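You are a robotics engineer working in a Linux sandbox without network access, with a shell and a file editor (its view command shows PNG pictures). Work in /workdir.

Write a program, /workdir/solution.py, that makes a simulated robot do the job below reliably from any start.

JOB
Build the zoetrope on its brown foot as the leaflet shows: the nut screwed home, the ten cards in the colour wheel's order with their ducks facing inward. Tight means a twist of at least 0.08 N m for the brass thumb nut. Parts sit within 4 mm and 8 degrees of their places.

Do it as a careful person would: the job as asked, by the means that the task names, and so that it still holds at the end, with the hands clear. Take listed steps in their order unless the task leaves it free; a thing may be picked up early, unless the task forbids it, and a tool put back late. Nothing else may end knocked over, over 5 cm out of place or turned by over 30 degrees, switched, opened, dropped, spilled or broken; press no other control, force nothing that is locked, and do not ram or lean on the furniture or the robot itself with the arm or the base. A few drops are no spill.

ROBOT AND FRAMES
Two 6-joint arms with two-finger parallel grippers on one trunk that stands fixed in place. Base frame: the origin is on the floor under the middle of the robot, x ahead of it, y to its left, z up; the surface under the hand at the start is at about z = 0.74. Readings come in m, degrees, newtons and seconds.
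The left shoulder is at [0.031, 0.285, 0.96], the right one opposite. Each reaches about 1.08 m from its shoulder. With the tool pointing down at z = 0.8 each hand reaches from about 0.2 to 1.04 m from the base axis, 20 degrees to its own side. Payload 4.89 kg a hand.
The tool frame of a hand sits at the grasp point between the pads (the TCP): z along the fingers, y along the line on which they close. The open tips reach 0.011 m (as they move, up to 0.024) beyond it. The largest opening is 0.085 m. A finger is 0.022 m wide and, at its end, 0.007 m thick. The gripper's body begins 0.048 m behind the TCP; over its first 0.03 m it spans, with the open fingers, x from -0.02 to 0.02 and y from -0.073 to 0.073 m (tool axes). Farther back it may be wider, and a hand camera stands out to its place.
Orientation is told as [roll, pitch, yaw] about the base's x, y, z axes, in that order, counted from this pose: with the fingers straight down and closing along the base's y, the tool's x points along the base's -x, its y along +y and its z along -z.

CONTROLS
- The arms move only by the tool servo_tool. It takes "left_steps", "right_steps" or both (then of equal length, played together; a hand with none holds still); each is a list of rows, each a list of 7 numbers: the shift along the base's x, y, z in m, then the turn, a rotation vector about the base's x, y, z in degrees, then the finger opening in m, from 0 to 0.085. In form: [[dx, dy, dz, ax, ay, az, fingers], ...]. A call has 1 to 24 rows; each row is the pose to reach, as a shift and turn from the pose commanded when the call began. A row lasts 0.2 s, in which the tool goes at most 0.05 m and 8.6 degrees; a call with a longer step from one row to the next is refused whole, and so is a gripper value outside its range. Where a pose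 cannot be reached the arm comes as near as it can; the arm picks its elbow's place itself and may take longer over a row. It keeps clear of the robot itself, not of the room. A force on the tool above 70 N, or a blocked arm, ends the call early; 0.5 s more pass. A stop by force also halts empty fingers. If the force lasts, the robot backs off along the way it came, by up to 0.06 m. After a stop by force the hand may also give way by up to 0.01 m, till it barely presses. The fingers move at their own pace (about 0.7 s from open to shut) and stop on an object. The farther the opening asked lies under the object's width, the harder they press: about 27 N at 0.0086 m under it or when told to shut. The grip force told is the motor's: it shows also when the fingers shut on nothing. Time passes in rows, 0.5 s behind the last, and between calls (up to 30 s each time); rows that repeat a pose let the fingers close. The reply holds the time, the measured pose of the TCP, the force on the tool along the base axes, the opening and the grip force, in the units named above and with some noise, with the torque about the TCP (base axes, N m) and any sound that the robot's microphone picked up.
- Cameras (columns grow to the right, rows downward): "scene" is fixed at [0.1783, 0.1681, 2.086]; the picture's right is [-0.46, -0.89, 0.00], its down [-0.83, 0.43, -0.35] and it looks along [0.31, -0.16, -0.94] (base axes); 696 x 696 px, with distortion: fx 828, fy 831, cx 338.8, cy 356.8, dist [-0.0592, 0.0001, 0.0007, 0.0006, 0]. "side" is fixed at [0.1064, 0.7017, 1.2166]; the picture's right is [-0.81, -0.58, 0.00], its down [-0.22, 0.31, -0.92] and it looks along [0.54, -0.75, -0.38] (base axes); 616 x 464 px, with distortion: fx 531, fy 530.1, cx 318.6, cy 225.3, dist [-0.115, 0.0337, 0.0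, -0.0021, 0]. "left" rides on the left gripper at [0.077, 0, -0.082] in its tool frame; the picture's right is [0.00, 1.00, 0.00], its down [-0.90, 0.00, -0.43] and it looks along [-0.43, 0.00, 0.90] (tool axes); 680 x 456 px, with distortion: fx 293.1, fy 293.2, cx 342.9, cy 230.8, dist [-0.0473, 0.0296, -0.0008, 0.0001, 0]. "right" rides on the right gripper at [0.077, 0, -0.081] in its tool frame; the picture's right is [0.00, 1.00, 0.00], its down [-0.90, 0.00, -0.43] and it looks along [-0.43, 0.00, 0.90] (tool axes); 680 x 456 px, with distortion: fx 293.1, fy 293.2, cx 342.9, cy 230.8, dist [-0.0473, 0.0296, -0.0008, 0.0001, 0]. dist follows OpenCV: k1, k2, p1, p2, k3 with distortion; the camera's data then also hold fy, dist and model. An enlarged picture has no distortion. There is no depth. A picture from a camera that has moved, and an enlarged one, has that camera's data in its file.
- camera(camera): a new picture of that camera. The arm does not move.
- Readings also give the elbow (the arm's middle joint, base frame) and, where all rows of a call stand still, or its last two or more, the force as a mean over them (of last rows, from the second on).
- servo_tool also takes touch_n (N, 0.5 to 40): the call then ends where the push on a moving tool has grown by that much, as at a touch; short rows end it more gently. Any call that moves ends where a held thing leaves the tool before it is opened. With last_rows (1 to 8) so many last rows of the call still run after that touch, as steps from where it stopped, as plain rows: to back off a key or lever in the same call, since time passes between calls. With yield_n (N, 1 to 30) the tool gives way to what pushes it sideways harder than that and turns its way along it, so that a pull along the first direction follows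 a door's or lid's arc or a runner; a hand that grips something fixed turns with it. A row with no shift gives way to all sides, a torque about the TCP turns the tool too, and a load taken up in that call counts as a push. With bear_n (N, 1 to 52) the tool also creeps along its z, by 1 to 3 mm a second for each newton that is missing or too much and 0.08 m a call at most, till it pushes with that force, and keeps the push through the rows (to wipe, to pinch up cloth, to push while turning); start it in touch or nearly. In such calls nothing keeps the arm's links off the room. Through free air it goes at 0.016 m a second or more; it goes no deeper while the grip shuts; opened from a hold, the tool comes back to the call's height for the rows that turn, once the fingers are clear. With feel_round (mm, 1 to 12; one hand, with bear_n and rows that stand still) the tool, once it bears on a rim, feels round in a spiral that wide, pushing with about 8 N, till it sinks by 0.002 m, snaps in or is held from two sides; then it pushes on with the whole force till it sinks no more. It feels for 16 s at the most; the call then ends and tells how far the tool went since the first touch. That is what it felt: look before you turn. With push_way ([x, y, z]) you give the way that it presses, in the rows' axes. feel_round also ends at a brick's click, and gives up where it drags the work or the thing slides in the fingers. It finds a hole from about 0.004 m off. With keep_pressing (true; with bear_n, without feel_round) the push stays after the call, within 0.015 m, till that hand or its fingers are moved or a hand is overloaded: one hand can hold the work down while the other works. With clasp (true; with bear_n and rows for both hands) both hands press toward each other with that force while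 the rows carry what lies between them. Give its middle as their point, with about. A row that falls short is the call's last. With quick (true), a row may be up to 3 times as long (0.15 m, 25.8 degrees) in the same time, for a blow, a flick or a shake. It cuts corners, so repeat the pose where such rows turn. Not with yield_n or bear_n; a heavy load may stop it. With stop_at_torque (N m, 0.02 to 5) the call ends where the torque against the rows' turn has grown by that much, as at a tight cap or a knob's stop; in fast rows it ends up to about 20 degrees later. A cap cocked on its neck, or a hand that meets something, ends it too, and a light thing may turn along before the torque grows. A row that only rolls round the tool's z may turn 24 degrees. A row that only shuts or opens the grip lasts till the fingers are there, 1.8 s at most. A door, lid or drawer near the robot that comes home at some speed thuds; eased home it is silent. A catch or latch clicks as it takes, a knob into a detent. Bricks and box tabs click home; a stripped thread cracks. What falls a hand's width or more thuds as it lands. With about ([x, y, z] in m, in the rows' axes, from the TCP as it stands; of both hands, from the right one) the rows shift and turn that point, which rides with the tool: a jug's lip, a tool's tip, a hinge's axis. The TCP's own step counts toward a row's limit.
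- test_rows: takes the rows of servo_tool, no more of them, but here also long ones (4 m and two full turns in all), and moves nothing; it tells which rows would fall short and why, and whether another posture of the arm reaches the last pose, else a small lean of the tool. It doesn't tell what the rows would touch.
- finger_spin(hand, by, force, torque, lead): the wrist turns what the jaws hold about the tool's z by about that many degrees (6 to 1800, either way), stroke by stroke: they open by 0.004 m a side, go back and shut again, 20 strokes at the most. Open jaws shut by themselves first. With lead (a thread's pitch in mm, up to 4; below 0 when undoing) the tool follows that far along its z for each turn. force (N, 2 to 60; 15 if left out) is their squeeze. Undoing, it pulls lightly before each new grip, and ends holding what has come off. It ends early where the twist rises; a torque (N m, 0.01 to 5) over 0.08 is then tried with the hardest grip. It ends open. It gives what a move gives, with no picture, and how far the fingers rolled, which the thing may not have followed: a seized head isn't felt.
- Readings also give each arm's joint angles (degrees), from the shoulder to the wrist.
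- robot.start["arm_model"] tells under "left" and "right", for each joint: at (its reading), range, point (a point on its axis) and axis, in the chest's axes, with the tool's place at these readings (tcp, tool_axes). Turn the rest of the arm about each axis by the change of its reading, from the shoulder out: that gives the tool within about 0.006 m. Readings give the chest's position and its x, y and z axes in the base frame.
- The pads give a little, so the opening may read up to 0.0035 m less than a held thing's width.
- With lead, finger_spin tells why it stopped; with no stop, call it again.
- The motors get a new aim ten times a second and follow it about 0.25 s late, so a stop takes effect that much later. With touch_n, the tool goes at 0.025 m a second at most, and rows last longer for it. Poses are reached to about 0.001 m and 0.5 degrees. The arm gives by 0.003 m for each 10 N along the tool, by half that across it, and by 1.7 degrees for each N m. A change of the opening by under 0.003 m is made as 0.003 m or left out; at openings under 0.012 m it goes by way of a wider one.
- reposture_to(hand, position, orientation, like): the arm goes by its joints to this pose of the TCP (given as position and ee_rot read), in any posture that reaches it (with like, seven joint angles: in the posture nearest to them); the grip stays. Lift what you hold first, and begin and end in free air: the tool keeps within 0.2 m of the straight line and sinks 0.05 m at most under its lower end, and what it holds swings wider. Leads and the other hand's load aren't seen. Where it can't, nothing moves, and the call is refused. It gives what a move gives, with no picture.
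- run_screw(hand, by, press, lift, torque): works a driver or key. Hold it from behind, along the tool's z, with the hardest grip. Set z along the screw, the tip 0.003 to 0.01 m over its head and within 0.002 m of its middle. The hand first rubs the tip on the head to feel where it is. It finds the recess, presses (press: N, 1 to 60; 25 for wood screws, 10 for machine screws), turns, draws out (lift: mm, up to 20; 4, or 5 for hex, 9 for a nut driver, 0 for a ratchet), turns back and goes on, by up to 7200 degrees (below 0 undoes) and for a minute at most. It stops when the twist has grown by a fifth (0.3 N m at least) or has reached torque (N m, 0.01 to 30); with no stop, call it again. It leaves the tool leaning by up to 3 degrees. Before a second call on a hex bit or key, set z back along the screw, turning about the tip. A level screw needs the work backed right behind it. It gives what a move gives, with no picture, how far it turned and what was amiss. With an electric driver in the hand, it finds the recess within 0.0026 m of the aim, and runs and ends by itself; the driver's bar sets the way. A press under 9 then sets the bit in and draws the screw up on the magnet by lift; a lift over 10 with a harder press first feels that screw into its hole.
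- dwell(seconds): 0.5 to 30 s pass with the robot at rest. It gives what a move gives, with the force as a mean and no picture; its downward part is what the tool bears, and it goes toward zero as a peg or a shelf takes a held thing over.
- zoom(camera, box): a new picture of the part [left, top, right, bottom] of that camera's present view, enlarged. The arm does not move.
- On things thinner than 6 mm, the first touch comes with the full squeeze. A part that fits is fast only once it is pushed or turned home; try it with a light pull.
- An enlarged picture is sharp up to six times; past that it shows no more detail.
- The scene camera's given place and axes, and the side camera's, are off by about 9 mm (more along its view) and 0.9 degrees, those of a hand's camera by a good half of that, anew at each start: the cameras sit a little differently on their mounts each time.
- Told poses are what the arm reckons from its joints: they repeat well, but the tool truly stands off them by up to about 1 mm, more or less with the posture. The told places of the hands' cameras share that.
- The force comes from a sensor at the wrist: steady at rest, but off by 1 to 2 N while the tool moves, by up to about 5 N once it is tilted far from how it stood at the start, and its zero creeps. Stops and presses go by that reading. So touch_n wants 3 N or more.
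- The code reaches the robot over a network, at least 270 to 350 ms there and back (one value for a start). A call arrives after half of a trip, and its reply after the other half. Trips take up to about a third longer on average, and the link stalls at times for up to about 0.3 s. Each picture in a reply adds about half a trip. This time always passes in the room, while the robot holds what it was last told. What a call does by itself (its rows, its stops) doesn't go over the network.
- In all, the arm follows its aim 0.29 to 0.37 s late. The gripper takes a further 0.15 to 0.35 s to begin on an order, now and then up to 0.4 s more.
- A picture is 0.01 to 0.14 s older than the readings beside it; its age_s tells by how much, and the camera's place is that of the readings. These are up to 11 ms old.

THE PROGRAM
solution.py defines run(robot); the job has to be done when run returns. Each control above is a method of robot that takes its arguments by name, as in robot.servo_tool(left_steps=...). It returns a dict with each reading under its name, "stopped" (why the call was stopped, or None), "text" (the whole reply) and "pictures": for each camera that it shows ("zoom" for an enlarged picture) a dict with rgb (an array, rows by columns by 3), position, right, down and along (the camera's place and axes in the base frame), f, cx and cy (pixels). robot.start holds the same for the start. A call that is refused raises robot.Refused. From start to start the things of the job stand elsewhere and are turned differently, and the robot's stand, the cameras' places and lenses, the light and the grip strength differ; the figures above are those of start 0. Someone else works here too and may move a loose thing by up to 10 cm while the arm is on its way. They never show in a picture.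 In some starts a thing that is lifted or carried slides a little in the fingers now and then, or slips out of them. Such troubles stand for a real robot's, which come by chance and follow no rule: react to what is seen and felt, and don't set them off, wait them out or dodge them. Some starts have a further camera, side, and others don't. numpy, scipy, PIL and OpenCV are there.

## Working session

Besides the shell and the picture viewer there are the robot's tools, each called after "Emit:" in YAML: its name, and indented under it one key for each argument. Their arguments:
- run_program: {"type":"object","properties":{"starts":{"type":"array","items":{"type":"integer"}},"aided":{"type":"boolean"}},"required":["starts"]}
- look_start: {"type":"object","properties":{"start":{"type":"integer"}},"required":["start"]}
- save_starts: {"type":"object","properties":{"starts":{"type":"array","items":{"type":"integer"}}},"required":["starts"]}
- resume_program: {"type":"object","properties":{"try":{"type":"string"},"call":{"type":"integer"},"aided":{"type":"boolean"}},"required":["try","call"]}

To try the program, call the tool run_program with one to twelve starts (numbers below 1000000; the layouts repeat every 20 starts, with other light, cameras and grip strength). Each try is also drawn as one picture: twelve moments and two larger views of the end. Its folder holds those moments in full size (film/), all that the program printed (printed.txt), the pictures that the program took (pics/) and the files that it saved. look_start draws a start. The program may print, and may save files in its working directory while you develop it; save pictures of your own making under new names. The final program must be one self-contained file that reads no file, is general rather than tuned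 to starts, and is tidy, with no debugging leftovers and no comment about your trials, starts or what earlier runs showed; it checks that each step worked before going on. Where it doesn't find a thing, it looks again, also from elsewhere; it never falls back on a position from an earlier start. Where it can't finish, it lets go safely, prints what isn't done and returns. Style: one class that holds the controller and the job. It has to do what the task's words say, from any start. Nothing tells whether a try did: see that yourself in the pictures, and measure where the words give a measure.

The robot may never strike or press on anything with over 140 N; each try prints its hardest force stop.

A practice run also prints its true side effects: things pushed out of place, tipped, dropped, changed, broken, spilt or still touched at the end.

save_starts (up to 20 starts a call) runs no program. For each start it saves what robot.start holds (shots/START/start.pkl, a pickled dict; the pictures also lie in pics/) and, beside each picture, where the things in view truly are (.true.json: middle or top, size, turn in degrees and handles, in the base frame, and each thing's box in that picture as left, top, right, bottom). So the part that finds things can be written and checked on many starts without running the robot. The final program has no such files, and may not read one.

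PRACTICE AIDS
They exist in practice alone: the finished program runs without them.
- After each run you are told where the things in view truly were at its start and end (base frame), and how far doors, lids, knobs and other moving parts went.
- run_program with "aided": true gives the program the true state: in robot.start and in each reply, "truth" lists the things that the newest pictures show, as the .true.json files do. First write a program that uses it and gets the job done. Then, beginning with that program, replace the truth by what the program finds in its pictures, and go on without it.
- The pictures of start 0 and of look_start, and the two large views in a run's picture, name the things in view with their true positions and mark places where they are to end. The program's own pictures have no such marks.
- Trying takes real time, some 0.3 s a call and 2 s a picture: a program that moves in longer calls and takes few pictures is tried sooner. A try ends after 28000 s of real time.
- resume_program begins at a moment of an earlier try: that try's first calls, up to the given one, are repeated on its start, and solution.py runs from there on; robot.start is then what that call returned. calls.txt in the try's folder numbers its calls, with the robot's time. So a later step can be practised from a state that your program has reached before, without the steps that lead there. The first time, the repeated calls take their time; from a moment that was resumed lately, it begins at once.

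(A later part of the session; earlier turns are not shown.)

```bash
cd /workdir/dev; ls; wc -l src/*; cat build.sh; cat src/a_head.py
```

```text
C.pkl
D.pkl
__pycache__
base.py
base2.py
build.sh
calls.py
cams9.pkl
d1.txt
d2.txt
data.py
dump.py
harness.py
lean.py
m.jpg
m2.jpg
mont.py
nut.py
o1.png
o16.png
o3.png
scene_0.jpg
scene_12.jpg
scene_18.jpg
scene_6.jpg
set_221.pkl
set_222.pkl
set_223.pkl
set_224.pkl
set_226.pkl
set_228.pkl
set_229.pkl
set_230.pkl
set_231.pkl
set_233.pkl
set_238.pkl
sheet.py
side_0.jpg
side_12.jpg
side_18.jpg
side_6.jpg
slides.py
sol.py
sol012.py
src
t1.py
t10.py
t11.py
t12.py
t13.py
t14.py
t15.py
t16.py
t17.py
t18.py
t19.py
t2.py
t20.py
t21.py
t22.py
t23.py
t24.py
t3.py
t4.py
t5.py
t6.py
t7.py
t8.py
t9.py
tr.py
vis.py
  238 src/a_head.py
  264 src/a_parts.py
  258 src/b_robot.py
  496 src/c_job.py
 1256 total
#!/bin/bash
cd /workdir/dev; cat src/*.py > sol.py
"""Builds the zoetrope: bead, disc, washer, nut, ten cards and band, in the leaflet's order.

All places are in the board's frame: origin at the middle of the mat's top, x toward the
leaflet, y toward the colour wheel. The mat's printed grid gives each hand camera's pose in
that frame, and every part is measured where it lies and again in the hand.
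"""
from types import SimpleNamespace

import cv2
import numpy as np
from scipy.optimize import least_squares, linear_sum_assignment
from scipy.spatial.transform import Rotation

HANDS = ("left", "right")
SIDE = {"left": 1.0, "right": -1.0}
DOWN = np.diag([-1.0, 1.0, -1.0])
UP = np.array([0.0, 0.0, 1.0])
WIDE = 0.085

# The kit, in metres.
BOARD_THICKNESS = 0.016
MAT = np.array([0.164, 0.399])
CELL = np.array([0.049697, 0.049875])
MAT_COLOUR = np.array([0.787, 1.0, 1.243])
FOOT_PLACE, FOOT_RADIUS, FOOT_TOP = np.array([-0.06, 0.0, 0.0]), 0.055, 0.026
SHOULDER, THREAD_START, TIP, TIP_RADIUS = 0.088, 0.095, 0.101, 0.0021
NUT_TORQUE, STROKE = 0.13, 276.0
PARTS = {  # seat: height of its underside when mounted; pinch: height of the fingertips on it
    "bead": SimpleNamespace(radius=0.011, height=0.014, hole=0.0043, seat=0.026, pinch=0.005),
    "disc": SimpleNamespace(radius=0.014, height=0.040, hole=0.0043, seat=0.040, pinch=0.017),
    "washer": SimpleNamespace(radius=0.013, height=0.008, hole=0.0043, seat=0.080, pinch=0.002),
    "nut": SimpleNamespace(radius=0.0128, height=0.014, hole=0.0033, seat=0.089, pinch=0.004),
}
DISC_RADIUS, RIM, SLOT_RADIUS, SLOT_FLOOR = 0.079, 0.015, 0.066, 0.005
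BAND_OUTER, BAND_INNER, BAND_HEIGHT, BAND_PINCH = 0.0746, 0.0721, 0.024, 0.009
CARD_WIDTH, CARD_THICKNESS, CARD_HEIGHT, CARD_PINCH = 0.036, 0.0024, 0.072, 0.020
CARD_TOPS = PARTS["disc"].seat + SLOT_FLOOR + CARD_HEIGHT
RACK_CORNERS, RACK_TOP, RACK_FLOOR = np.array([[-0.116, -0.351], [0.064, -0.118]]), 0.016, 0.004
RACK_ROWS = {-0.1: (-0.175, -0.235, -0.295), -0.025: (-0.145, -0.205, -0.265, -0.325), 0.05: (-0.175, -0.235, -0.295)}
PEGS = ((0.08, 0.035), (0.08, 0.105))
WHEEL = np.array([-0.0785, 0.3385, 0.0])
COLOURS = {  # redness and blueness on a card; brightness, redness and blueness on the wheel
    "red": ((1.00, -0.12), (-0.34, 0.77, -0.05)), "orange": ((0.59, -0.73), (0.18, 0.26, -0.34)),
    "yellow": ((0.24, -0.95), (0.44, -0.01, -0.45)), "green": ((-0.56, -0.68), (0.40, -0.53, -0.59)),
    "teal": ((-0.95, -0.08), (0.41, -0.87, -0.01)), "blue": ((-0.61, 0.38), (0.25, -0.49, 0.25)),
    "purple": ((0.35, 0.60), (-0.15, 0.34, 0.57)), "pink": ((0.41, 0.19), (0.28, 0.16, 0.15)),
    "brown": ((0.37, -0.43), (-0.12, 0.30, -0.33)), "white": ((0.00, 0.00), (0.47, -0.03, 0.04)),
}


# ---------------------------------------------------------------- geometry

def pose(position=(0, 0, 0), rotation=np.eye(3)):
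    matrix = np.eye(4)
    matrix[:3, :3] = rotation
    matrix[:3, 3] = position
    return matrix


def turn(yaw=0.0, roll=0.0, pitch=0.0):
    return Rotation.from_euler("xyz", [roll, pitch, yaw], degrees=True).as_matrix()


def tool_pose(position, yaw=0.0, roll=0.0, pitch=0.0):
    return pose(position, turn(yaw, roll, pitch) @ DOWN)


def tool_angles(tool):
    """Yaw, roll and pitch of a tool pose."""
    roll, pitch, yaw = Rotation.from_matrix(tool[:3, :3] @ DOWN).as_euler("xyz", degrees=True)
    return np.array([yaw, roll, pitch])


def motion(six):
    """The pose for a shift and a rotation vector."""
    return pose(six[:3], Rotation.from_rotvec(six[3:6]).as_matrix())


def six_of(matrix):
    return np.r_[matrix[:3, 3], Rotation.from_matrix(matrix[:3, :3]).as_rotvec()]


def shifted(matrix, shift):
    return pose(shift) @ matrix


def apply(matrix, points):
    return np.asarray(points) @ matrix[:3, :3].T + matrix[:3, 3]


def inverse(matrix):
    return pose(-matrix[:3, :3].T @ matrix[:3, 3], matrix[:3, :3].T)


def heading(degrees):
    angle = np.radians(degrees)
    return np.stack([np.cos(angle), np.sin(angle), np.zeros_like(angle)], -1)


def bearing(vector):
    return np.degrees(np.arctan2(vector[1], vector[0]))


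def wrap(degrees, period=360.0):
    return (degrees + period / 2) % period - period / 2


def tilt_of(matrix):
    return np.degrees(np.arccos(np.clip(matrix[2, 2], -1, 1)))


def segment(start, end, step):
    """An outline, as rows of point and tangent, along a straight line."""
    start, end = np.asarray(start, float), np.asarray(end, float)
    length = np.linalg.norm(end - start)
    count = max(2, int(round(length / step)))
    points = start + (np.arange(count)[:, None] + 0.5) / count * (end - start)
    return np.hstack([points, np.tile((end - start) / length, (count, 1))])


def circle(radius, height, count=72):
    angles = np.arange(count) * 360.0 / count
    return np.hstack([radius * heading(angles) + height * UP, heading(angles + 90)])


def grid_outline():
    """The mat's printed lines, without their crossings."""
    xs, ys = np.arange(-3, 4) * CELL[0] - 0.00025, (np.arange(16) - 7.5) * CELL[1] - 0.00025
    lines = [segment((x, a + 0.004, 0), (x, b - 0.004, 0), 0.006) for x in xs for a, b in zip(ys, ys[1:])]
    lines += [segment((a + 0.004, y, 0), (b - 0.004, y, 0), 0.006) for y in ys for a, b in zip(xs, xs[1:])]
    return np.vstack(lines)


# ---------------------------------------------------------------- pictures

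def make_view(picture):
    """A picture with its camera's pose as the robot tells it."""
    u, _, v = np.linalg.svd(np.array([picture["right"], picture["down"], picture["along"]]).T)
    told = pose(picture["position"], u @ v)
    return SimpleNamespace(rgb=np.asarray(picture["rgb"], np.float32), told=told, pose=told, f=picture["f"],
                           centre=np.array([picture["cx"], picture["cy"]]) - 0.5, hidden=None, white=None)


def project(view, points):
    local = (np.asarray(points) - view.pose[:3, 3]) @ view.pose[:3, :3]
    return local[..., :2] / np.maximum(local[..., 2:], 1e-4) * view.f + view.centre


def sample(image, pixels, outside=np.nan):
    flat = np.clip(pixels, -9, 9999).astype(np.float32).reshape(-1, pixels.shape[-2], 2)
    values = cv2.remap(image, flat, None, cv2.INTER_LINEAR, borderValue=[outside] * 4)
    return values.reshape(pixels.shape[:-1] + image.shape[2:])


def in_sight(view, pixels):
    """Whether these pixels lie in the picture and clear of the camera's own gripper."""
    hidden = view.hidden if view.hidden is not None else np.zeros(view.rgb.shape[:2], np.float32)
    return sample(hidden, pixels, 1.0) < 0.01


def plane_points(middle, half, step):
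    """A level raster of points round a middle."""
    xs, ys = (np.arange(-round(h / step), round(h / step) + 1) * step for h in half)
    return np.stack([*np.meshgrid(xs, ys, indexing="ij"), np.zeros((len(xs), len(ys)))], -1) + middle


def blueness(rgb):
    return (rgb[..., 2] - rgb[..., 0]) / (rgb[..., 2] + rgb[..., 0] + 20)


def find_lines(profile, offsets, scale):
    """Where a thin bright line on blue crosses each profile, and whether one does."""
    flank = np.maximum(3.0, 0.0016 * scale)[:, None]
    left, middle, right = profile(offsets - flank), profile(offsets), profile(offsets + flank)
    on_mat = (blueness(left) > 0.07) & (blueness(right) > 0.07) & (np.abs(left - right).max(-1) < 25)
    strength = np.nan_to_num(np.where(on_mat, middle[..., 0] - np.maximum(left[..., 0], right[..., 0]), 0))
    found = offsets[np.arange(len(offsets)), strength.argmax(1)]
    for _ in range(2):
        near = found[:, None] + np.linspace(-1, 1, 15) * flank
        red = np.nan_to_num(profile(near)[..., 0])
        red -= np.maximum(red[:, :1], red[:, -1:])
        red = np.clip(red - 0.15 * red.max(1, keepdims=True), 0, None) + 1e-6
        found = (red * near).sum(1) / red.sum(1)
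    return found, strength.max(1) > 10


def match_outline(view, outline, placement, reach, finder):
    """Pairs outline points with image features that lie within reach, across the outline."""
    points = apply(placement, outline[:, :3])
    pixels = project(view, points)
    seen = in_sight(view, pixels[None])[0]
    outline, points, pixels = outline[seen], points[seen], pixels[seen]
    if not len(points):
        return None
    along = project(view, points + 1e-4 * outline[:, 3:6] @ placement[:3, :3].T) - pixels
    along /= np.linalg.norm(along, axis=1, keepdims=True) + 1e-12
    across = along[:, ::-1] * [-1, 1]
    scale = view.f / ((points - view.pose[:3, 3]) @ view.pose[:3, 2])

    def profile(offsets):
        line = pixels[:, None] + offsets[..., None] * across[:, None]
        return sum(sample(view.rgb, line + k * along[:, None]) for k in (-1.5, 0, 1.5)) / 3

    span = np.maximum(reach * scale, 2.0)
    found, good = finder(profile, span[:, None] * np.linspace(-1, 1, 41), scale)
    return SimpleNamespace(view=view, points=outline[good, :3], across=across[good], scale=scale[good],
                           pixels=(pixels + found[:, None] * across)[good], looked=len(points))


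def fit_outline(views, outline, guess, slack, reaches, finder, start=None):
    """Refines a thing's pose so that its outline meets the pictures.

    slack holds the expected errors of the guess along and about its own axes (m, degrees).
    Returns the pose, how many points agree with it, and their share of those in sight.
    """
    slack = np.r_[slack[:3], np.radians(slack[3:])]
    change = np.zeros(6) if start is None else six_of(inverse(guess) @ start) / slack
    for reach in reaches:
        placement = guess @ motion(change * slack)
        matches = [match_outline(view, outline(view, placement) if callable(outline) else outline,
                                 placement, reach, finder) for view in views]
        matches = [m for m in matches if m is not None]
        if sum(len(m.points) for m in matches) < 12:
            return guess, 0, 0.0
        noise = np.concatenate([np.maximum(0.3, 0.15 * reach * m.scale) for m in matches])

        def misses(trial):
            there = guess @ motion(trial * slack)
            return np.concatenate([((project(m.view, apply(there, m.points)) - m.pixels) * m.across).sum(1)
                                   for m in matches]) / noise

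        for _ in range(6):
            error = misses(change)
            slopes = np.stack([(misses(change + 1e-3 * axis) - error) / 1e-3 for axis in np.eye(6)], 1)
            weighted = slopes.T * (0.25 / (1 + error ** 2) ** 1.5)
            change = change - np.linalg.solve(weighted @ slopes + np.eye(6), weighted @ error + change)
    agree = int((np.abs(misses(change)) < 2).sum())
    return guess @ motion(change * slack), agree, agree / sum(m.looked for m in matches)
```

```bash
cd /workdir/dev; cat src/a_parts.py
```

```text
# ---------------------------------------------------------------- the parts in pictures

def white_of(view):
    """The colour that a grey as bright as the mat would have in this view."""
    pixels = project(view, plane_points(np.zeros(3), MAT, 0.005))
    colours = sample(view.rgb, pixels, 0.0)[in_sight(view, pixels)]
    colours = colours[blueness(colours) > 0.08]
    return (np.median(colours, 0) + 8) / MAT_COLOUR if len(colours) > 30 else np.full(3, 150.0)


def tones(view, rgb):
    """Brightness, redness and blueness on a log scale, free of the exposure and the colour cast."""
    level = np.log((rgb + 8) / view.white)
    return level[..., 1], level[..., 0] - level[..., 1], level[..., 2] - level[..., 1]


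def ramp(value, zero, one):
    return np.clip((value - zero) / (one - zero), 0, 1)


def likeness(view, rgb, name):
    """How well colours suit a part, from 0 to 1."""
    light, red, blue = tones(view, rgb)
    if name == "bead":
        return ramp(light, 0.1, 0.3) * ramp(np.hypot(red, blue), 0.22, 0.12)
    if name == "washer":
        return ramp(light, -0.15, -0.35) * ramp(np.hypot(red, blue), 0.22, 0.12)
    if name == "nut":
        return ramp(blue, -0.65, -0.85) * ramp(red, 0.55, 0.45)
    if name == "band":
        return ramp(red, 0.45, 0.75) * ramp(blue, -0.4, -0.25)
    return ramp(light, -0.05, 0.2) * ramp(red - blue, -0.15, -0.02)


def ring_mean(image, inner, outer, step):
    reach = int(outer / step) + 1
    distance = np.hypot(*np.mgrid[-reach:reach + 1, -reach:reach + 1]) * step
    kernel = ((distance >= inner) & (distance <= outer)).astype(np.float32)
    return cv2.filter2D(image.astype(np.float32), -1, kernel / kernel.sum())


def darkness(rgb, size):
    """How much darker than its surroundings each pixel of a thin feature is."""
    green = np.log(rgb[..., 1] + 8)
    return cv2.morphologyEx(green, cv2.MORPH_BLACKHAT, np.ones((size, size), np.uint8))


def score_map(view, name, points, step):
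    """How much each point of a level raster looks like the middle of the part's top."""
    pixels = project(view, points)
    seen = in_sight(view, pixels)
    rgb = sample(view.rgb, pixels, 0.0)
    like = likeness(view, rgb, name) * seen
    if name == "band":
        score = 1.5 * (ring_mean(like, 0.070, 0.078, step) - ring_mean(like, 0, 0.05, step))
        return score, ring_mean(seen, 0.07, 0.078, step) > 0.6
    if name == "disc":
        slots = ramp(darkness(rgb, 5), 0.05, 0.3) * seen
        score = 2 * (ring_mean(slots, 0.062, 0.071, step) - ring_mean(slots, 0.02, 0.048, step))
        return score * ring_mean(like, 0, 0.052, step), ring_mean(seen, 0.06, 0.07, step) > 0.7
    part = PARTS[name]
    score = ring_mean(like, part.hole + 0.001, part.radius - 0.001, step)
    score -= ring_mean(like, part.radius + 0.004, part.radius + 0.008, step)
    score -= (0.2 if name == "washer" else 0.6) * ring_mean(like, 0, part.hole - 0.001, step)
    if name == "washer":
        score *= 1 - 0.6 * (np.linalg.norm((points - WHEEL)[..., :2], axis=-1) < 0.02)
    return score, ring_mean(seen, 0, part.radius, step) > 0.95


def candidates(views, name, floor=0.0, middle=(0, 0), half=(0.3, 0.5)):
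    """The likeliest places for a part that stands on a floor, best first, each with its score."""
    step = 0.001 if name in ("bead", "washer", "nut") else 0.002
    top = {"band": BAND_HEIGHT / 2, "disc": RIM}.get(name) or PARTS[name].height
    points = plane_points(np.array([*middle[:2], floor + top]), half, step)
    maps = [score_map(view, name, points, step) for view in views]
    total = sum(np.clip(score, 0, None) ** 2 * seen for score, seen in maps)
    score = np.sqrt(total / np.maximum(sum(seen for _, seen in maps), 1)).astype(np.float32)
    peaks = np.argwhere((score == cv2.dilate(score, np.ones((25, 25), np.uint8))) & (score > 0.15))
    peaks = sorted(peaks.tolist(), key=lambda peak: -score[peak[0], peak[1]])[:4]
    return [(points[i, j] - top * UP, float(score[i, j])) for i, j in peaks]


def edge_finder(measure=None, least=0.06):
    """Finds the step in each profile: any change of colour, or a fall of the measure from inside to outside."""
    def finder(profile, offsets, scale):
        inside, outside = profile(offsets - 1), profile(offsets + 1)
        if measure is None:
            step = np.linalg.norm(np.log((inside + 30) / (outside + 30)), axis=-1)
        else:
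            step = measure(inside) - measure(outside)
        step = np.nan_to_num(step)
        rows = np.arange(len(step))
        best = (step * np.exp(-0.5 * np.linspace(-1, 1, step.shape[1]) ** 2)).argmax(1)
        weight = np.clip(step - 0.6 * step[rows, best, None], 0, None) + 1e-9
        weight *= np.abs(offsets - offsets[rows, best, None]) < 2.5
        good = (step[rows, best] > least) & (best > 0) & (best < step.shape[1] - 1)
        return (weight * offsets).sum(1) / weight.sum(1), good
    return finder


def brightness(rgb):
    return np.log(rgb.mean(-1) + 30)


def redness(rgb):
    return np.log((rgb[..., 0] + 20) / (rgb[..., 1] + 20))


def reversed_outline(outline):
    return outline * [1, 1, 1, -1, -1, -1]


def wall_faces_camera(view, placement, outline):
    camera = apply(inverse(placement), view.pose[:3, 3])
    return ((camera - outline[:, :3])[:, :2] * outline[:, :2]).sum(1) > 0


def ring_outline(name):
    part = PARTS[name]

    def outline(view, placement):
        circles = [circle(part.radius, part.height), circle(part.hole, part.height, 36)]
        if name in ("bead", "washer"):
            base = circle(part.radius, 0)
            circles.append(base[wall_faces_camera(view, placement, base)])
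        return np.vstack(circles)
    return outline


def band_outline(view, placement):
    """The edges between the band's red and what lies behind it."""
    outer, inner = circle(BAND_OUTER, 0, 180), reversed_outline(circle(BAND_INNER, 0, 180))
    outer[:, 2] = np.where(wall_faces_camera(view, placement, outer), 0, BAND_HEIGHT)
    inner[:, 2] = np.where(wall_faces_camera(view, placement, inner), BAND_HEIGHT, 0)
    return np.vstack([outer, inner])


def decagon(apothem, height, half=0.015, step=0.004):
    """The middle stretch of each of ten sides, the first of which faces along x."""
    side = segment((apothem, -half, height), (apothem, half, height), step)
    return np.vstack([np.hstack([side[:, :3] @ turn(36 * k).T, side[:, 3:] @ turn(36 * k).T]) for k in range(10)])


def disc_outline():
    """The edges of the rim's bright top, of the slots below it and of the hub's hole."""
    falling = [decagon(0.075, RIM), decagon(0.0633, RIM), decagon(0.0646, RIM - 0.002)]
    rising = [decagon(0.056, RIM), decagon(0.0687, RIM), decagon(0.0674, RIM - 0.002),
              circle(PARTS["disc"].hole, PARTS["disc"].height, 36)]
    return np.vstack(falling + [reversed_outline(edge) for edge in rising])


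def leanings(degrees):
    """No lean, and a lean by each of these angles toward eight sides."""
    return [np.eye(3)] + [Rotation.from_rotvec(angle * heading(way), degrees=True).as_matrix()
                          for angle in degrees for way in range(0, 360, 45)]


def raster(*ranges):
    """The motions for every combination of shifts along x, y, z (m) and turns about them (degrees)."""
    six = np.stack(np.meshgrid(*ranges, indexing="ij"), -1).reshape(-1, 6).astype(float)
    motions = np.tile(np.eye(4), (len(six), 1, 1))
    motions[:, :3, 3], motions[:, :3, :3] = six[:, :3], Rotation.from_rotvec(six[:, 3:], degrees=True).as_matrix()
    return motions


def spread(half, step):
    return np.arange(-round(half / step), round(half / step) + 1) * step


def best_guess(view, outline, guesses, width):
    """The guess whose outline runs along the most change of colour, taken over this width."""
    scale = view.f / ((guesses[len(guesses) // 2, :3, 3] - view.pose[:3, 3]) @ view.pose[:3, 2])
    level = cv2.GaussianBlur(np.log(view.rgb + 30), (0, 0), max(0.7, 0.4 * width * scale))
    side = np.cross(outline[:, 3:], UP)
    side = np.where(np.linalg.norm(side, axis=1, keepdims=True) > 0.5, side, [1.0, 0, 0])
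    scores = []
    for batch in np.array_split(guesses, len(guesses) // 2000 + 1):
        first, second = (project(view, placed(batch, outline[:, :3] + sign * width * side)) for sign in (-1, 1))
        change = np.linalg.norm(sample(level, first) - sample(level, second), axis=-1)
        scores.append((np.tanh(np.nan_to_num(change) / 0.25) * in_sight(view, first)).mean(1))
    return guesses[np.concatenate(scores).argmax()]


def fit_ring(view, name, guess, slack, motions):
    outline = ring_outline(name)
    start = best_guess(view, outline(view, guess)[::2], guess @ motions, 0.0007)
    return fit_outline([view], outline, guess, slack, (0.002, 0.001, 0.0005), edge_finder(), start)


def card_outline():
    """The lower edges of a card's face, and the rim of the white oval on it."""
    x, y, angles = CARD_WIDTH / 2, CARD_THICKNESS / 2, np.radians(np.arange(150, 390, 8))
    oval = np.c_[0.0165 * np.cos(angles), np.full(len(angles), y), 0.0418 + 0.0225 * np.sin(angles)]
    along = np.gradient(oval, axis=0)
    return np.vstack([segment((-x, y, 0), (x, y, 0), 0.0015), segment((-x, y, 0), (-x, y, 0.045), 0.002),
                      segment((x, y, 0), (x, y, 0.045), 0.002),
                      np.hstack([oval, along / np.linalg.norm(along, axis=1, keepdims=True)])[5:-5]])


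def card_colour(view, place, heights):
    """Redness and blueness of a card's face at these heights on it, or None if they are not in sight."""
    points = [[x, CARD_THICKNESS / 2, z] for x in np.linspace(-0.014, 0.014, 9) for z in heights]
    pixels = project(view, apply(place, points))[None]
    colours = sample(view.rgb, pixels)[in_sight(view, pixels)]
    return np.array(tones(view, np.median(colours, 0))[1:]) if len(colours) > 5 else None


def name_colours(samples, kind):
    """Gives each of ten samples its own colour's name; also returns the worst mismatch."""
    known = np.array([values[kind] for values in COLOURS.values()])
    cost = np.linalg.norm(np.array(samples)[:, None] - known, axis=-1)
    rows, columns = linear_sum_assignment(cost ** 2)
    return [list(COLOURS)[k] for k in columns], cost[rows, columns].max()


def fit_band(views, guess, slack):
    return fit_outline(views, band_outline, guess, slack, (0.016, 0.008, 0.004, 0.002, 0.001),
                       edge_finder(redness, 0.12))


def placed(places, points):
    """The points as they lie for each of many poses."""
    return points @ places[:, :3, :3].transpose(0, 2, 1) + places[:, None, :3, 3]


def fit_disc(view, guess, slack):
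    """The disc's pose: first roughly by the dark slots, then exactly by the edges."""
    scale = view.f / ((guess[:3, 3] - view.pose[:3, 3]) @ view.pose[:3, 2])
    dark = cv2.GaussianBlur(ramp(darkness(view.rgb, int(0.008 * scale) | 1), 0.05, 0.5), (0, 0), 0.0008 * scale)
    slots = decagon(SLOT_RADIUS, RIM - 0.002, 0.018, 0.006)[:, :3]
    dividers = SLOT_RADIUS / np.cos(np.radians(18)) * heading(np.arange(18, 360, 36)) + RIM * UP

    def ranked(places):
        slot, divider = (sample(dark, project(view, placed(places, marks)), 0.0).mean(1) for marks in (slots, dividers))
        return places[np.argsort(0.3 * divider - slot)]

    shifts = spread(slack[0], 0.002)
    level = raster(shifts, shifts, 0, 0, 0, range(-18, 18, 4))
    starts = [ranked(guess @ pose(rotation=lean) @ level)[:3] for lean in leanings([10] if slack[3] > 4 else [])]
    fits = []
    for place in ranked(np.concatenate(starts))[:8]:
        for size in (1.0, 1.0, 1.0, 0.5, 0.5):
            steps = np.minimum(slack, size * np.array([0.001, 0.001, 0.002, 1.5, 1.5, 1.5]))
            place = ranked(place @ raster(*np.outer(steps, [0, -1, 1])))[0]
        turned = guess @ pose(rotation=turn(bearing((inverse(guess) @ place)[:3, 0])))
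        fits.append(fit_outline([view], disc_outline(), turned, slack, (0.0015, 0.001, 0.0006, 0.0006),
                                edge_finder(brightness, 0.02), place))
        if fits[-1][2] > 0.6:
            break
    return max(fits, key=lambda fit: fit[2])


def terrain(point, disc_mounted):
    """The height of what a loose thing would lie on at this place."""
    from_foot = np.linalg.norm((point - FOOT_PLACE)[:2])
    if disc_mounted and from_foot < 0.056:
        return PARTS["disc"].seat + SLOT_FLOOR
    if from_foot < FOOT_RADIUS and not disc_mounted:
        return FOOT_TOP
    if (point[:2] > RACK_CORNERS[0]).all() and (point[:2] < RACK_CORNERS[1]).all():
        return RACK_TOP
    return 0.0 if (np.abs(point[:2]) < MAT + 0.002).all() else -BOARD_THICKNESS
```

```bash
cd /workdir/dev; cat src/b_robot.py
```

```text
# ---------------------------------------------------------------- the gripper's shape

def tip_reach(opening):
    """How far the fingertips reach beyond the tool point."""
    return float(np.interp(opening, [0.025, 0.04, 0.055, 0.07, 0.085], [0.0245, 0.0233, 0.0208, 0.017, 0.0112]))


def finger_boxes(opening):
    """Boxes round the fingers and their links: lower and upper corner in the tool's frame."""
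    tip, inner = tip_reach(opening), opening / 2
    one_side = [((-0.011, inner, tip - 0.040), (0.011, inner + 0.008, tip)),
                ((-0.011, inner, tip - 0.040), (0.011, inner + 0.015, tip - 0.008)),
                ((-0.018, inner, tip - 0.055), (0.018, inner + 0.024, tip - 0.032)),
                ((-0.020, 0.0, -0.080), (0.020, 0.5 * inner + 0.052, tip - 0.052))]
    return [np.array(box) * [1, side, 1] for box in one_side for side in (-1, 1)]


def box_corners(box):
    return np.array([[x, y, z] for x in box[:, 0] for y in box[:, 1] for z in box[:, 2]])


class Zoetrope:
    """The controller of both arms and the job."""

    def __init__(self, robot):
        self.robot = robot
        self.state = robot.start
        self.grid = grid_outline()
        self.opening = {hand: WIDE for hand in HANDS}
        self.told_mount = {hand: inverse(self.told_tool(hand)) @ make_view(robot.start["pictures"][hand]).told
                           for hand in HANDS}
        self.mount = dict(self.told_mount)
        self.board = {}
        self.survey = []
        self.axis = FOOT_PLACE.copy()
        self.loose = {}
        self.rack = {}
        self.done = []

    # ------------------------------------------------------------ moving

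    def told_tool(self, hand):
        roll, pitch, yaw = self.state[hand + "_ee_rot"]
        return tool_pose(self.state[hand + "_position"], yaw, roll, pitch)

    def tool(self, hand):
        return inverse(self.board[hand]) @ self.told_tool(hand)

    def play(self, hand, path, **options):
        """Runs the tool through poses of the board's frame; returns why it stopped early, if it did."""
        origin = self.told_tool(hand)
        path = [self.board[hand] @ place for place in path]
        for first in range(0, len(path), 24):
            rows = [[*(place[:3, 3] - origin[:3, 3]),
                     *Rotation.from_matrix(place[:3, :3] @ origin[:3, :3].T).as_rotvec(degrees=True),
                     self.opening[hand]] for place in path[first:first + 24]]
            self.state = self.robot.servo_tool(**{hand + "_steps": np.array(rows).tolist()}, **options)
            if self.state["stopped"]:
                self.say(hand, 'STOP ' + self.state["stopped"][:110])  #DBG
                return self.state["stopped"]
            origin = path[first:first + 24][-1]
        return None

    def move(self, hand, *goals, step=0.04, settle=1, **options):
        """Goes to each goal in a straight line, turning the wrist the way that keeps within its range."""
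        path, here = [], self.tool(hand)
        for goal in goals:
            start, end = (np.r_[place[:3, 3], tool_angles(place)] for place in (here, goal))
            way = end - start
            count = int(max(1, np.ceil(np.linalg.norm(way[:3]) / step), np.ceil(np.linalg.norm(way[3:]) / 7.5)))
            path += [tool_pose(row[:3], *row[3:]) for row in np.linspace(start, end, count + 1)[1:]]
            here = goal
        return self.play(hand, path + path[-1:] * settle, **options)

    def set_fingers(self, hand, opening):
        self.opening[hand] = opening
        self.state = self.robot.servo_tool(**{hand + "_steps": [[0, 0, 0, 0, 0, 0, opening]] * 2})

    def width(self, hand):
        return self.state[hand + "_grip_width"]

    def rise(self, hand, height):
        """The present tool pose, raised to at least this height."""
        here = self.tool(hand)
        return shifted(here, UP * max(0, height - here[2, 3]))

    def wrist_middle(self, hand, position):
        """The yaw at which the wrist stands in the middle of its range."""
        way = apply(self.board[hand], position)[:2] - [0.06, 0.42 * SIDE[hand]]
        offset = np.degrees(np.arcsin(0.134 / max(np.linalg.norm(way), 0.2)))
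        return bearing(way) + SIDE[hand] * offset - bearing(self.board[hand][:3, 0])

    def twist(self, hand, tool):
        return abs(tool_angles(tool)[0] - self.wrist_middle(hand, tool[:3, 3]))

    def spare_reach(self, hand, tool):
        """How much farther from its shoulder the arm could put this tool pose."""
        told = self.board[hand] @ tool
        wrist = told[:3, 3] - 0.242 * told[:3, 2] - [0.06, 0.42 * SIDE[hand], 0.96]
        level = np.sqrt(max(wrist[0] ** 2 + wrist[1] ** 2 - 0.134 ** 2, 0))
        return 0.817 - np.hypot(level - 0.1, wrist[2])

    def within_reach(self, hand, tool):
        """The same pose, drawn toward the shoulder as far as it needs."""
        shoulder = apply(inverse(self.board[hand]), [0.06, 0.42 * SIDE[hand], 0])
        inward = (shoulder - tool[:3, 3]) * [1, 1, 0]
        while self.spare_reach(hand, tool) < 0.015:
            tool = shifted(tool, 0.005 * inward / np.linalg.norm(inward))
        return tool

    def park(self, hand):
        self.move(hand, self.within_reach(hand, self.rise(hand, 0.18)),
                  tool_pose([-0.1, 0.3 * SIDE[hand], 0.23]), settle=0)

    def travel(self, hand, goal, height=0.16, **options):
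        """Goes up to a clear height, over to the goal and down to it, with the other arm out of the way."""
        other = HANDS[1 - HANDS.index(hand)]
        if np.linalg.norm((self.tool(other) - goal)[:2, 3]) < options.pop("apart", 0.26):
            self.make_room(other, goal)
        over = shifted(goal, UP * max(0, height - goal[2, 3]))
        return self.move(hand, self.within_reach(hand, self.rise(hand, height)),
                         self.within_reach(hand, over), goal, **options)

    def make_room(self, hand, place):
        y = SIDE[hand] * max(0.3, SIDE[hand] * place[1, 3] + 0.3)
        self.move(hand, self.within_reach(hand, self.rise(hand, 0.18)), tool_pose([-0.1, y, 0.23]), settle=0)

    def viewpoint(self, hand, camera, yaw=0.0, roll=0.0, pitch=0.0):
        """The tool pose that puts the hand's camera at this place."""
        tool = tool_pose((0, 0, 0), yaw, roll, pitch)
        return shifted(tool, camera - apply(tool, self.mount[hand][:3, 3]))

    # ------------------------------------------------------------ looking

    def snap(self, hand, box=(0, 0, 680, 456)):
        """A picture from a hand's camera, with its pose in the board's frame."""
        view = make_view(self.robot.zoom(camera=hand, box=[int(edge) for edge in box])["pictures"]["zoom"])
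        view.tool = inverse(self.board[hand]) @ view.told @ inverse(self.told_mount[hand])
        view.pose = view.tool @ self.mount[hand]
        view.hidden = np.zeros(view.rgb.shape[:2], np.float32)
        for box in finger_boxes(self.state[hand + "_grip_width"]):
            corners = np.clip(project(view, apply(view.tool, box_corners(box))), -9999, 9999)
            cv2.fillConvexPoly(view.hidden, cv2.convexHull(corners.astype(np.int32)), 1.0)
        return view

    def register(self, hand, view, reaches=(0.004, 0.002, 0.001)):
        """Corrects a view's pose, and with it the board's place for this arm, by the mat's grid."""
        slack = reaches[0] * np.array([1, 1, 1, 100, 100, 100])
        change, agree, _ = fit_outline([view], self.grid, np.eye(4), slack, reaches, find_lines)
        if agree < 100:
            return False
        view.pose, view.tool = inverse(change) @ view.pose, inverse(change) @ view.tool
        self.board[hand] = self.board[hand] @ change
        return True

    def look(self, hand):
        view = self.snap(hand)
        self.register(hand, view)
        view.white = white_of(view)
        return view

    def close_up(self, hand, view, point, half):
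        """An enlarged picture of what lies within half of a point of the view just taken."""
        size = np.clip(half * view.f / ((point - view.pose[:3, 3]) @ view.pose[:3, 2]) / 228, 1 / 6, 1)
        size = size * np.array([340, 228])
        middle = np.clip(project(view, point), size, [680, 456] - size)
        near = self.snap(hand, [*(middle - size), *(middle + size)])
        near.white = view.white
        return near

    # ------------------------------------------------------------ board and cameras

    def rough_board(self, views):
        """The pose of the mat-sized rectangle that holds the most blue."""
        step, best = 0.005, (-np.inf, None)
        flat = plane_points(np.zeros(3), (0.65, 0.85), step)
        for yaw in range(-44, 45, 2):
            frame = pose([0.7, 0, 0.74 + BOARD_THICKNESS], turn(yaw))
            points = apply(frame, flat)
            blue = sum(np.nan_to_num((blueness(sample(view.rgb, project(view, points))) > 0.1) * 1.0)
                       for view in views)
            score = cv2.blur(blue, tuple(int(2 * half / step) | 1 for half in MAT[::-1]))
            if score.max() > best[0]:
                best = score.max(), frame @ pose(flat.reshape(-1, 3)[score.argmax()])
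        return best[1]

    def lock_on_grid(self, hand, view):
        """Finds the grid from a rough guess, and the right cell of it by the mat's rim."""
        fits = [fit_outline([view], self.grid, pose([x, y, 0]), [0.02, 0.02, 0.01, 1, 1, 3],
                            (0.02, 0.012, 0.006, 0.002), find_lines)
                for x in (0, -0.017, 0.017) for y in (0, -0.017, 0.017)]
        change, agree, _ = max(fits, key=lambda fit: fit[1])
        if agree < 150:
            return False
        flat = plane_points(np.zeros(3), MAT + 0.1, 0.005)
        pixels = project(view, apply(change, flat))
        blue = (blueness(sample(view.rgb, pixels, 0.0)) > 0.1) - 0.1
        blue *= in_sight(view, pixels)
        cells = [CELL * (i, j) for i in (0, -1, 1) for j in (0, -1, 1, -2, 2)]
        cell = max(cells, key=lambda shift: blue[(np.abs(flat[..., :2] - shift) < MAT).all(-1)].sum())
        change = change @ pose([*cell, 0])
        view.pose, view.tool = inverse(change) @ view.pose, inverse(change) @ view.tool
        self.board[hand] = self.board[hand] @ change
        return self.register(hand, view)

    def calibrate(self, hand):
        """Finds the board, and how the camera truly sits on the hand, from views with the wrist turned."""
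        side = SIDE[hand]
        for x, y in ((-0.02, 0.2), (-0.08, 0.15), (0.02, 0.25)):
            self.move(hand, self.within_reach(hand, tool_pose([x, y * side, 0.27])))
            views = [self.snap(hand)]
            if self.lock_on_grid(hand, views[0]):
                break
        else:
            raise RuntimeError("the mat's grid was not found")
        self.survey.append(views[0])
        views = []
        middle = self.within_reach(hand, tool_pose([-0.03, 0.09 * side, 0.2]))[:3, 3]
        for angles in ((0, 0, 0), (0, 22, 0), (0, -22, 0), (100 * side, 0, 0), (-100 * side, 0, 0)):
            self.move(hand, tool_pose(middle, *angles), settle=2)
            view = self.snap(hand)
            if self.register(hand, view, (0.018, 0.01, 0.004, 0.002, 0.001)):
                views.append(view)
                if len(views) > 2:
                    self.solve_mount(hand, views)
        if len(views) < 4:
            raise RuntimeError(f"the {hand} camera could not be calibrated")
        self.survey += views
        for view in self.survey:
            view.white = white_of(view)

    def solve_mount(self, hand, views):
        tools = [view.told @ inverse(self.told_mount[hand]) for view in views]
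        board = self.board[hand]

        def misses(change):
            mount, frame = self.told_mount[hand] @ motion(change[:6]), board @ motion(change[6:])
            errors = [six_of(inverse(frame @ view.pose) @ tool @ mount) for tool, view in zip(tools, views)]
            return np.r_[(np.array(errors) / np.repeat([0.0003, 0.001], 3)).ravel(), change[:6] / 0.01]

        fit = least_squares(misses, np.zeros(12), x_scale=0.001, loss="soft_l1")
        self.mount[hand] = self.told_mount[hand] @ motion(fit.x[:6])
        self.board[hand] = board @ motion(fit.x[6:])

    def set_up(self):
        pictures = self.robot.start["pictures"]
        board = self.rough_board([make_view(pictures[name]) for name in ("left", "right", "scene")])
        self.board = {hand: board for hand in HANDS}
        self.park("right")
        for hand in HANDS:
            self.calibrate(hand)
            self.park(hand)

    def say(self, hand, *text):  #DBG
        t = self.tool(hand); l = self.state  #DBG
        print('[%d %.0fs]' % (getattr(self.robot, 'k', 0), l['time_s']), hand[0], *text, '| tcp', (t[:3, 3] * 1000).round(1), tool_angles(t).round(1), 'F', l[hand + '_wrist_force'], 'w', l[hand + '_grip_width'])  #DBG
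```

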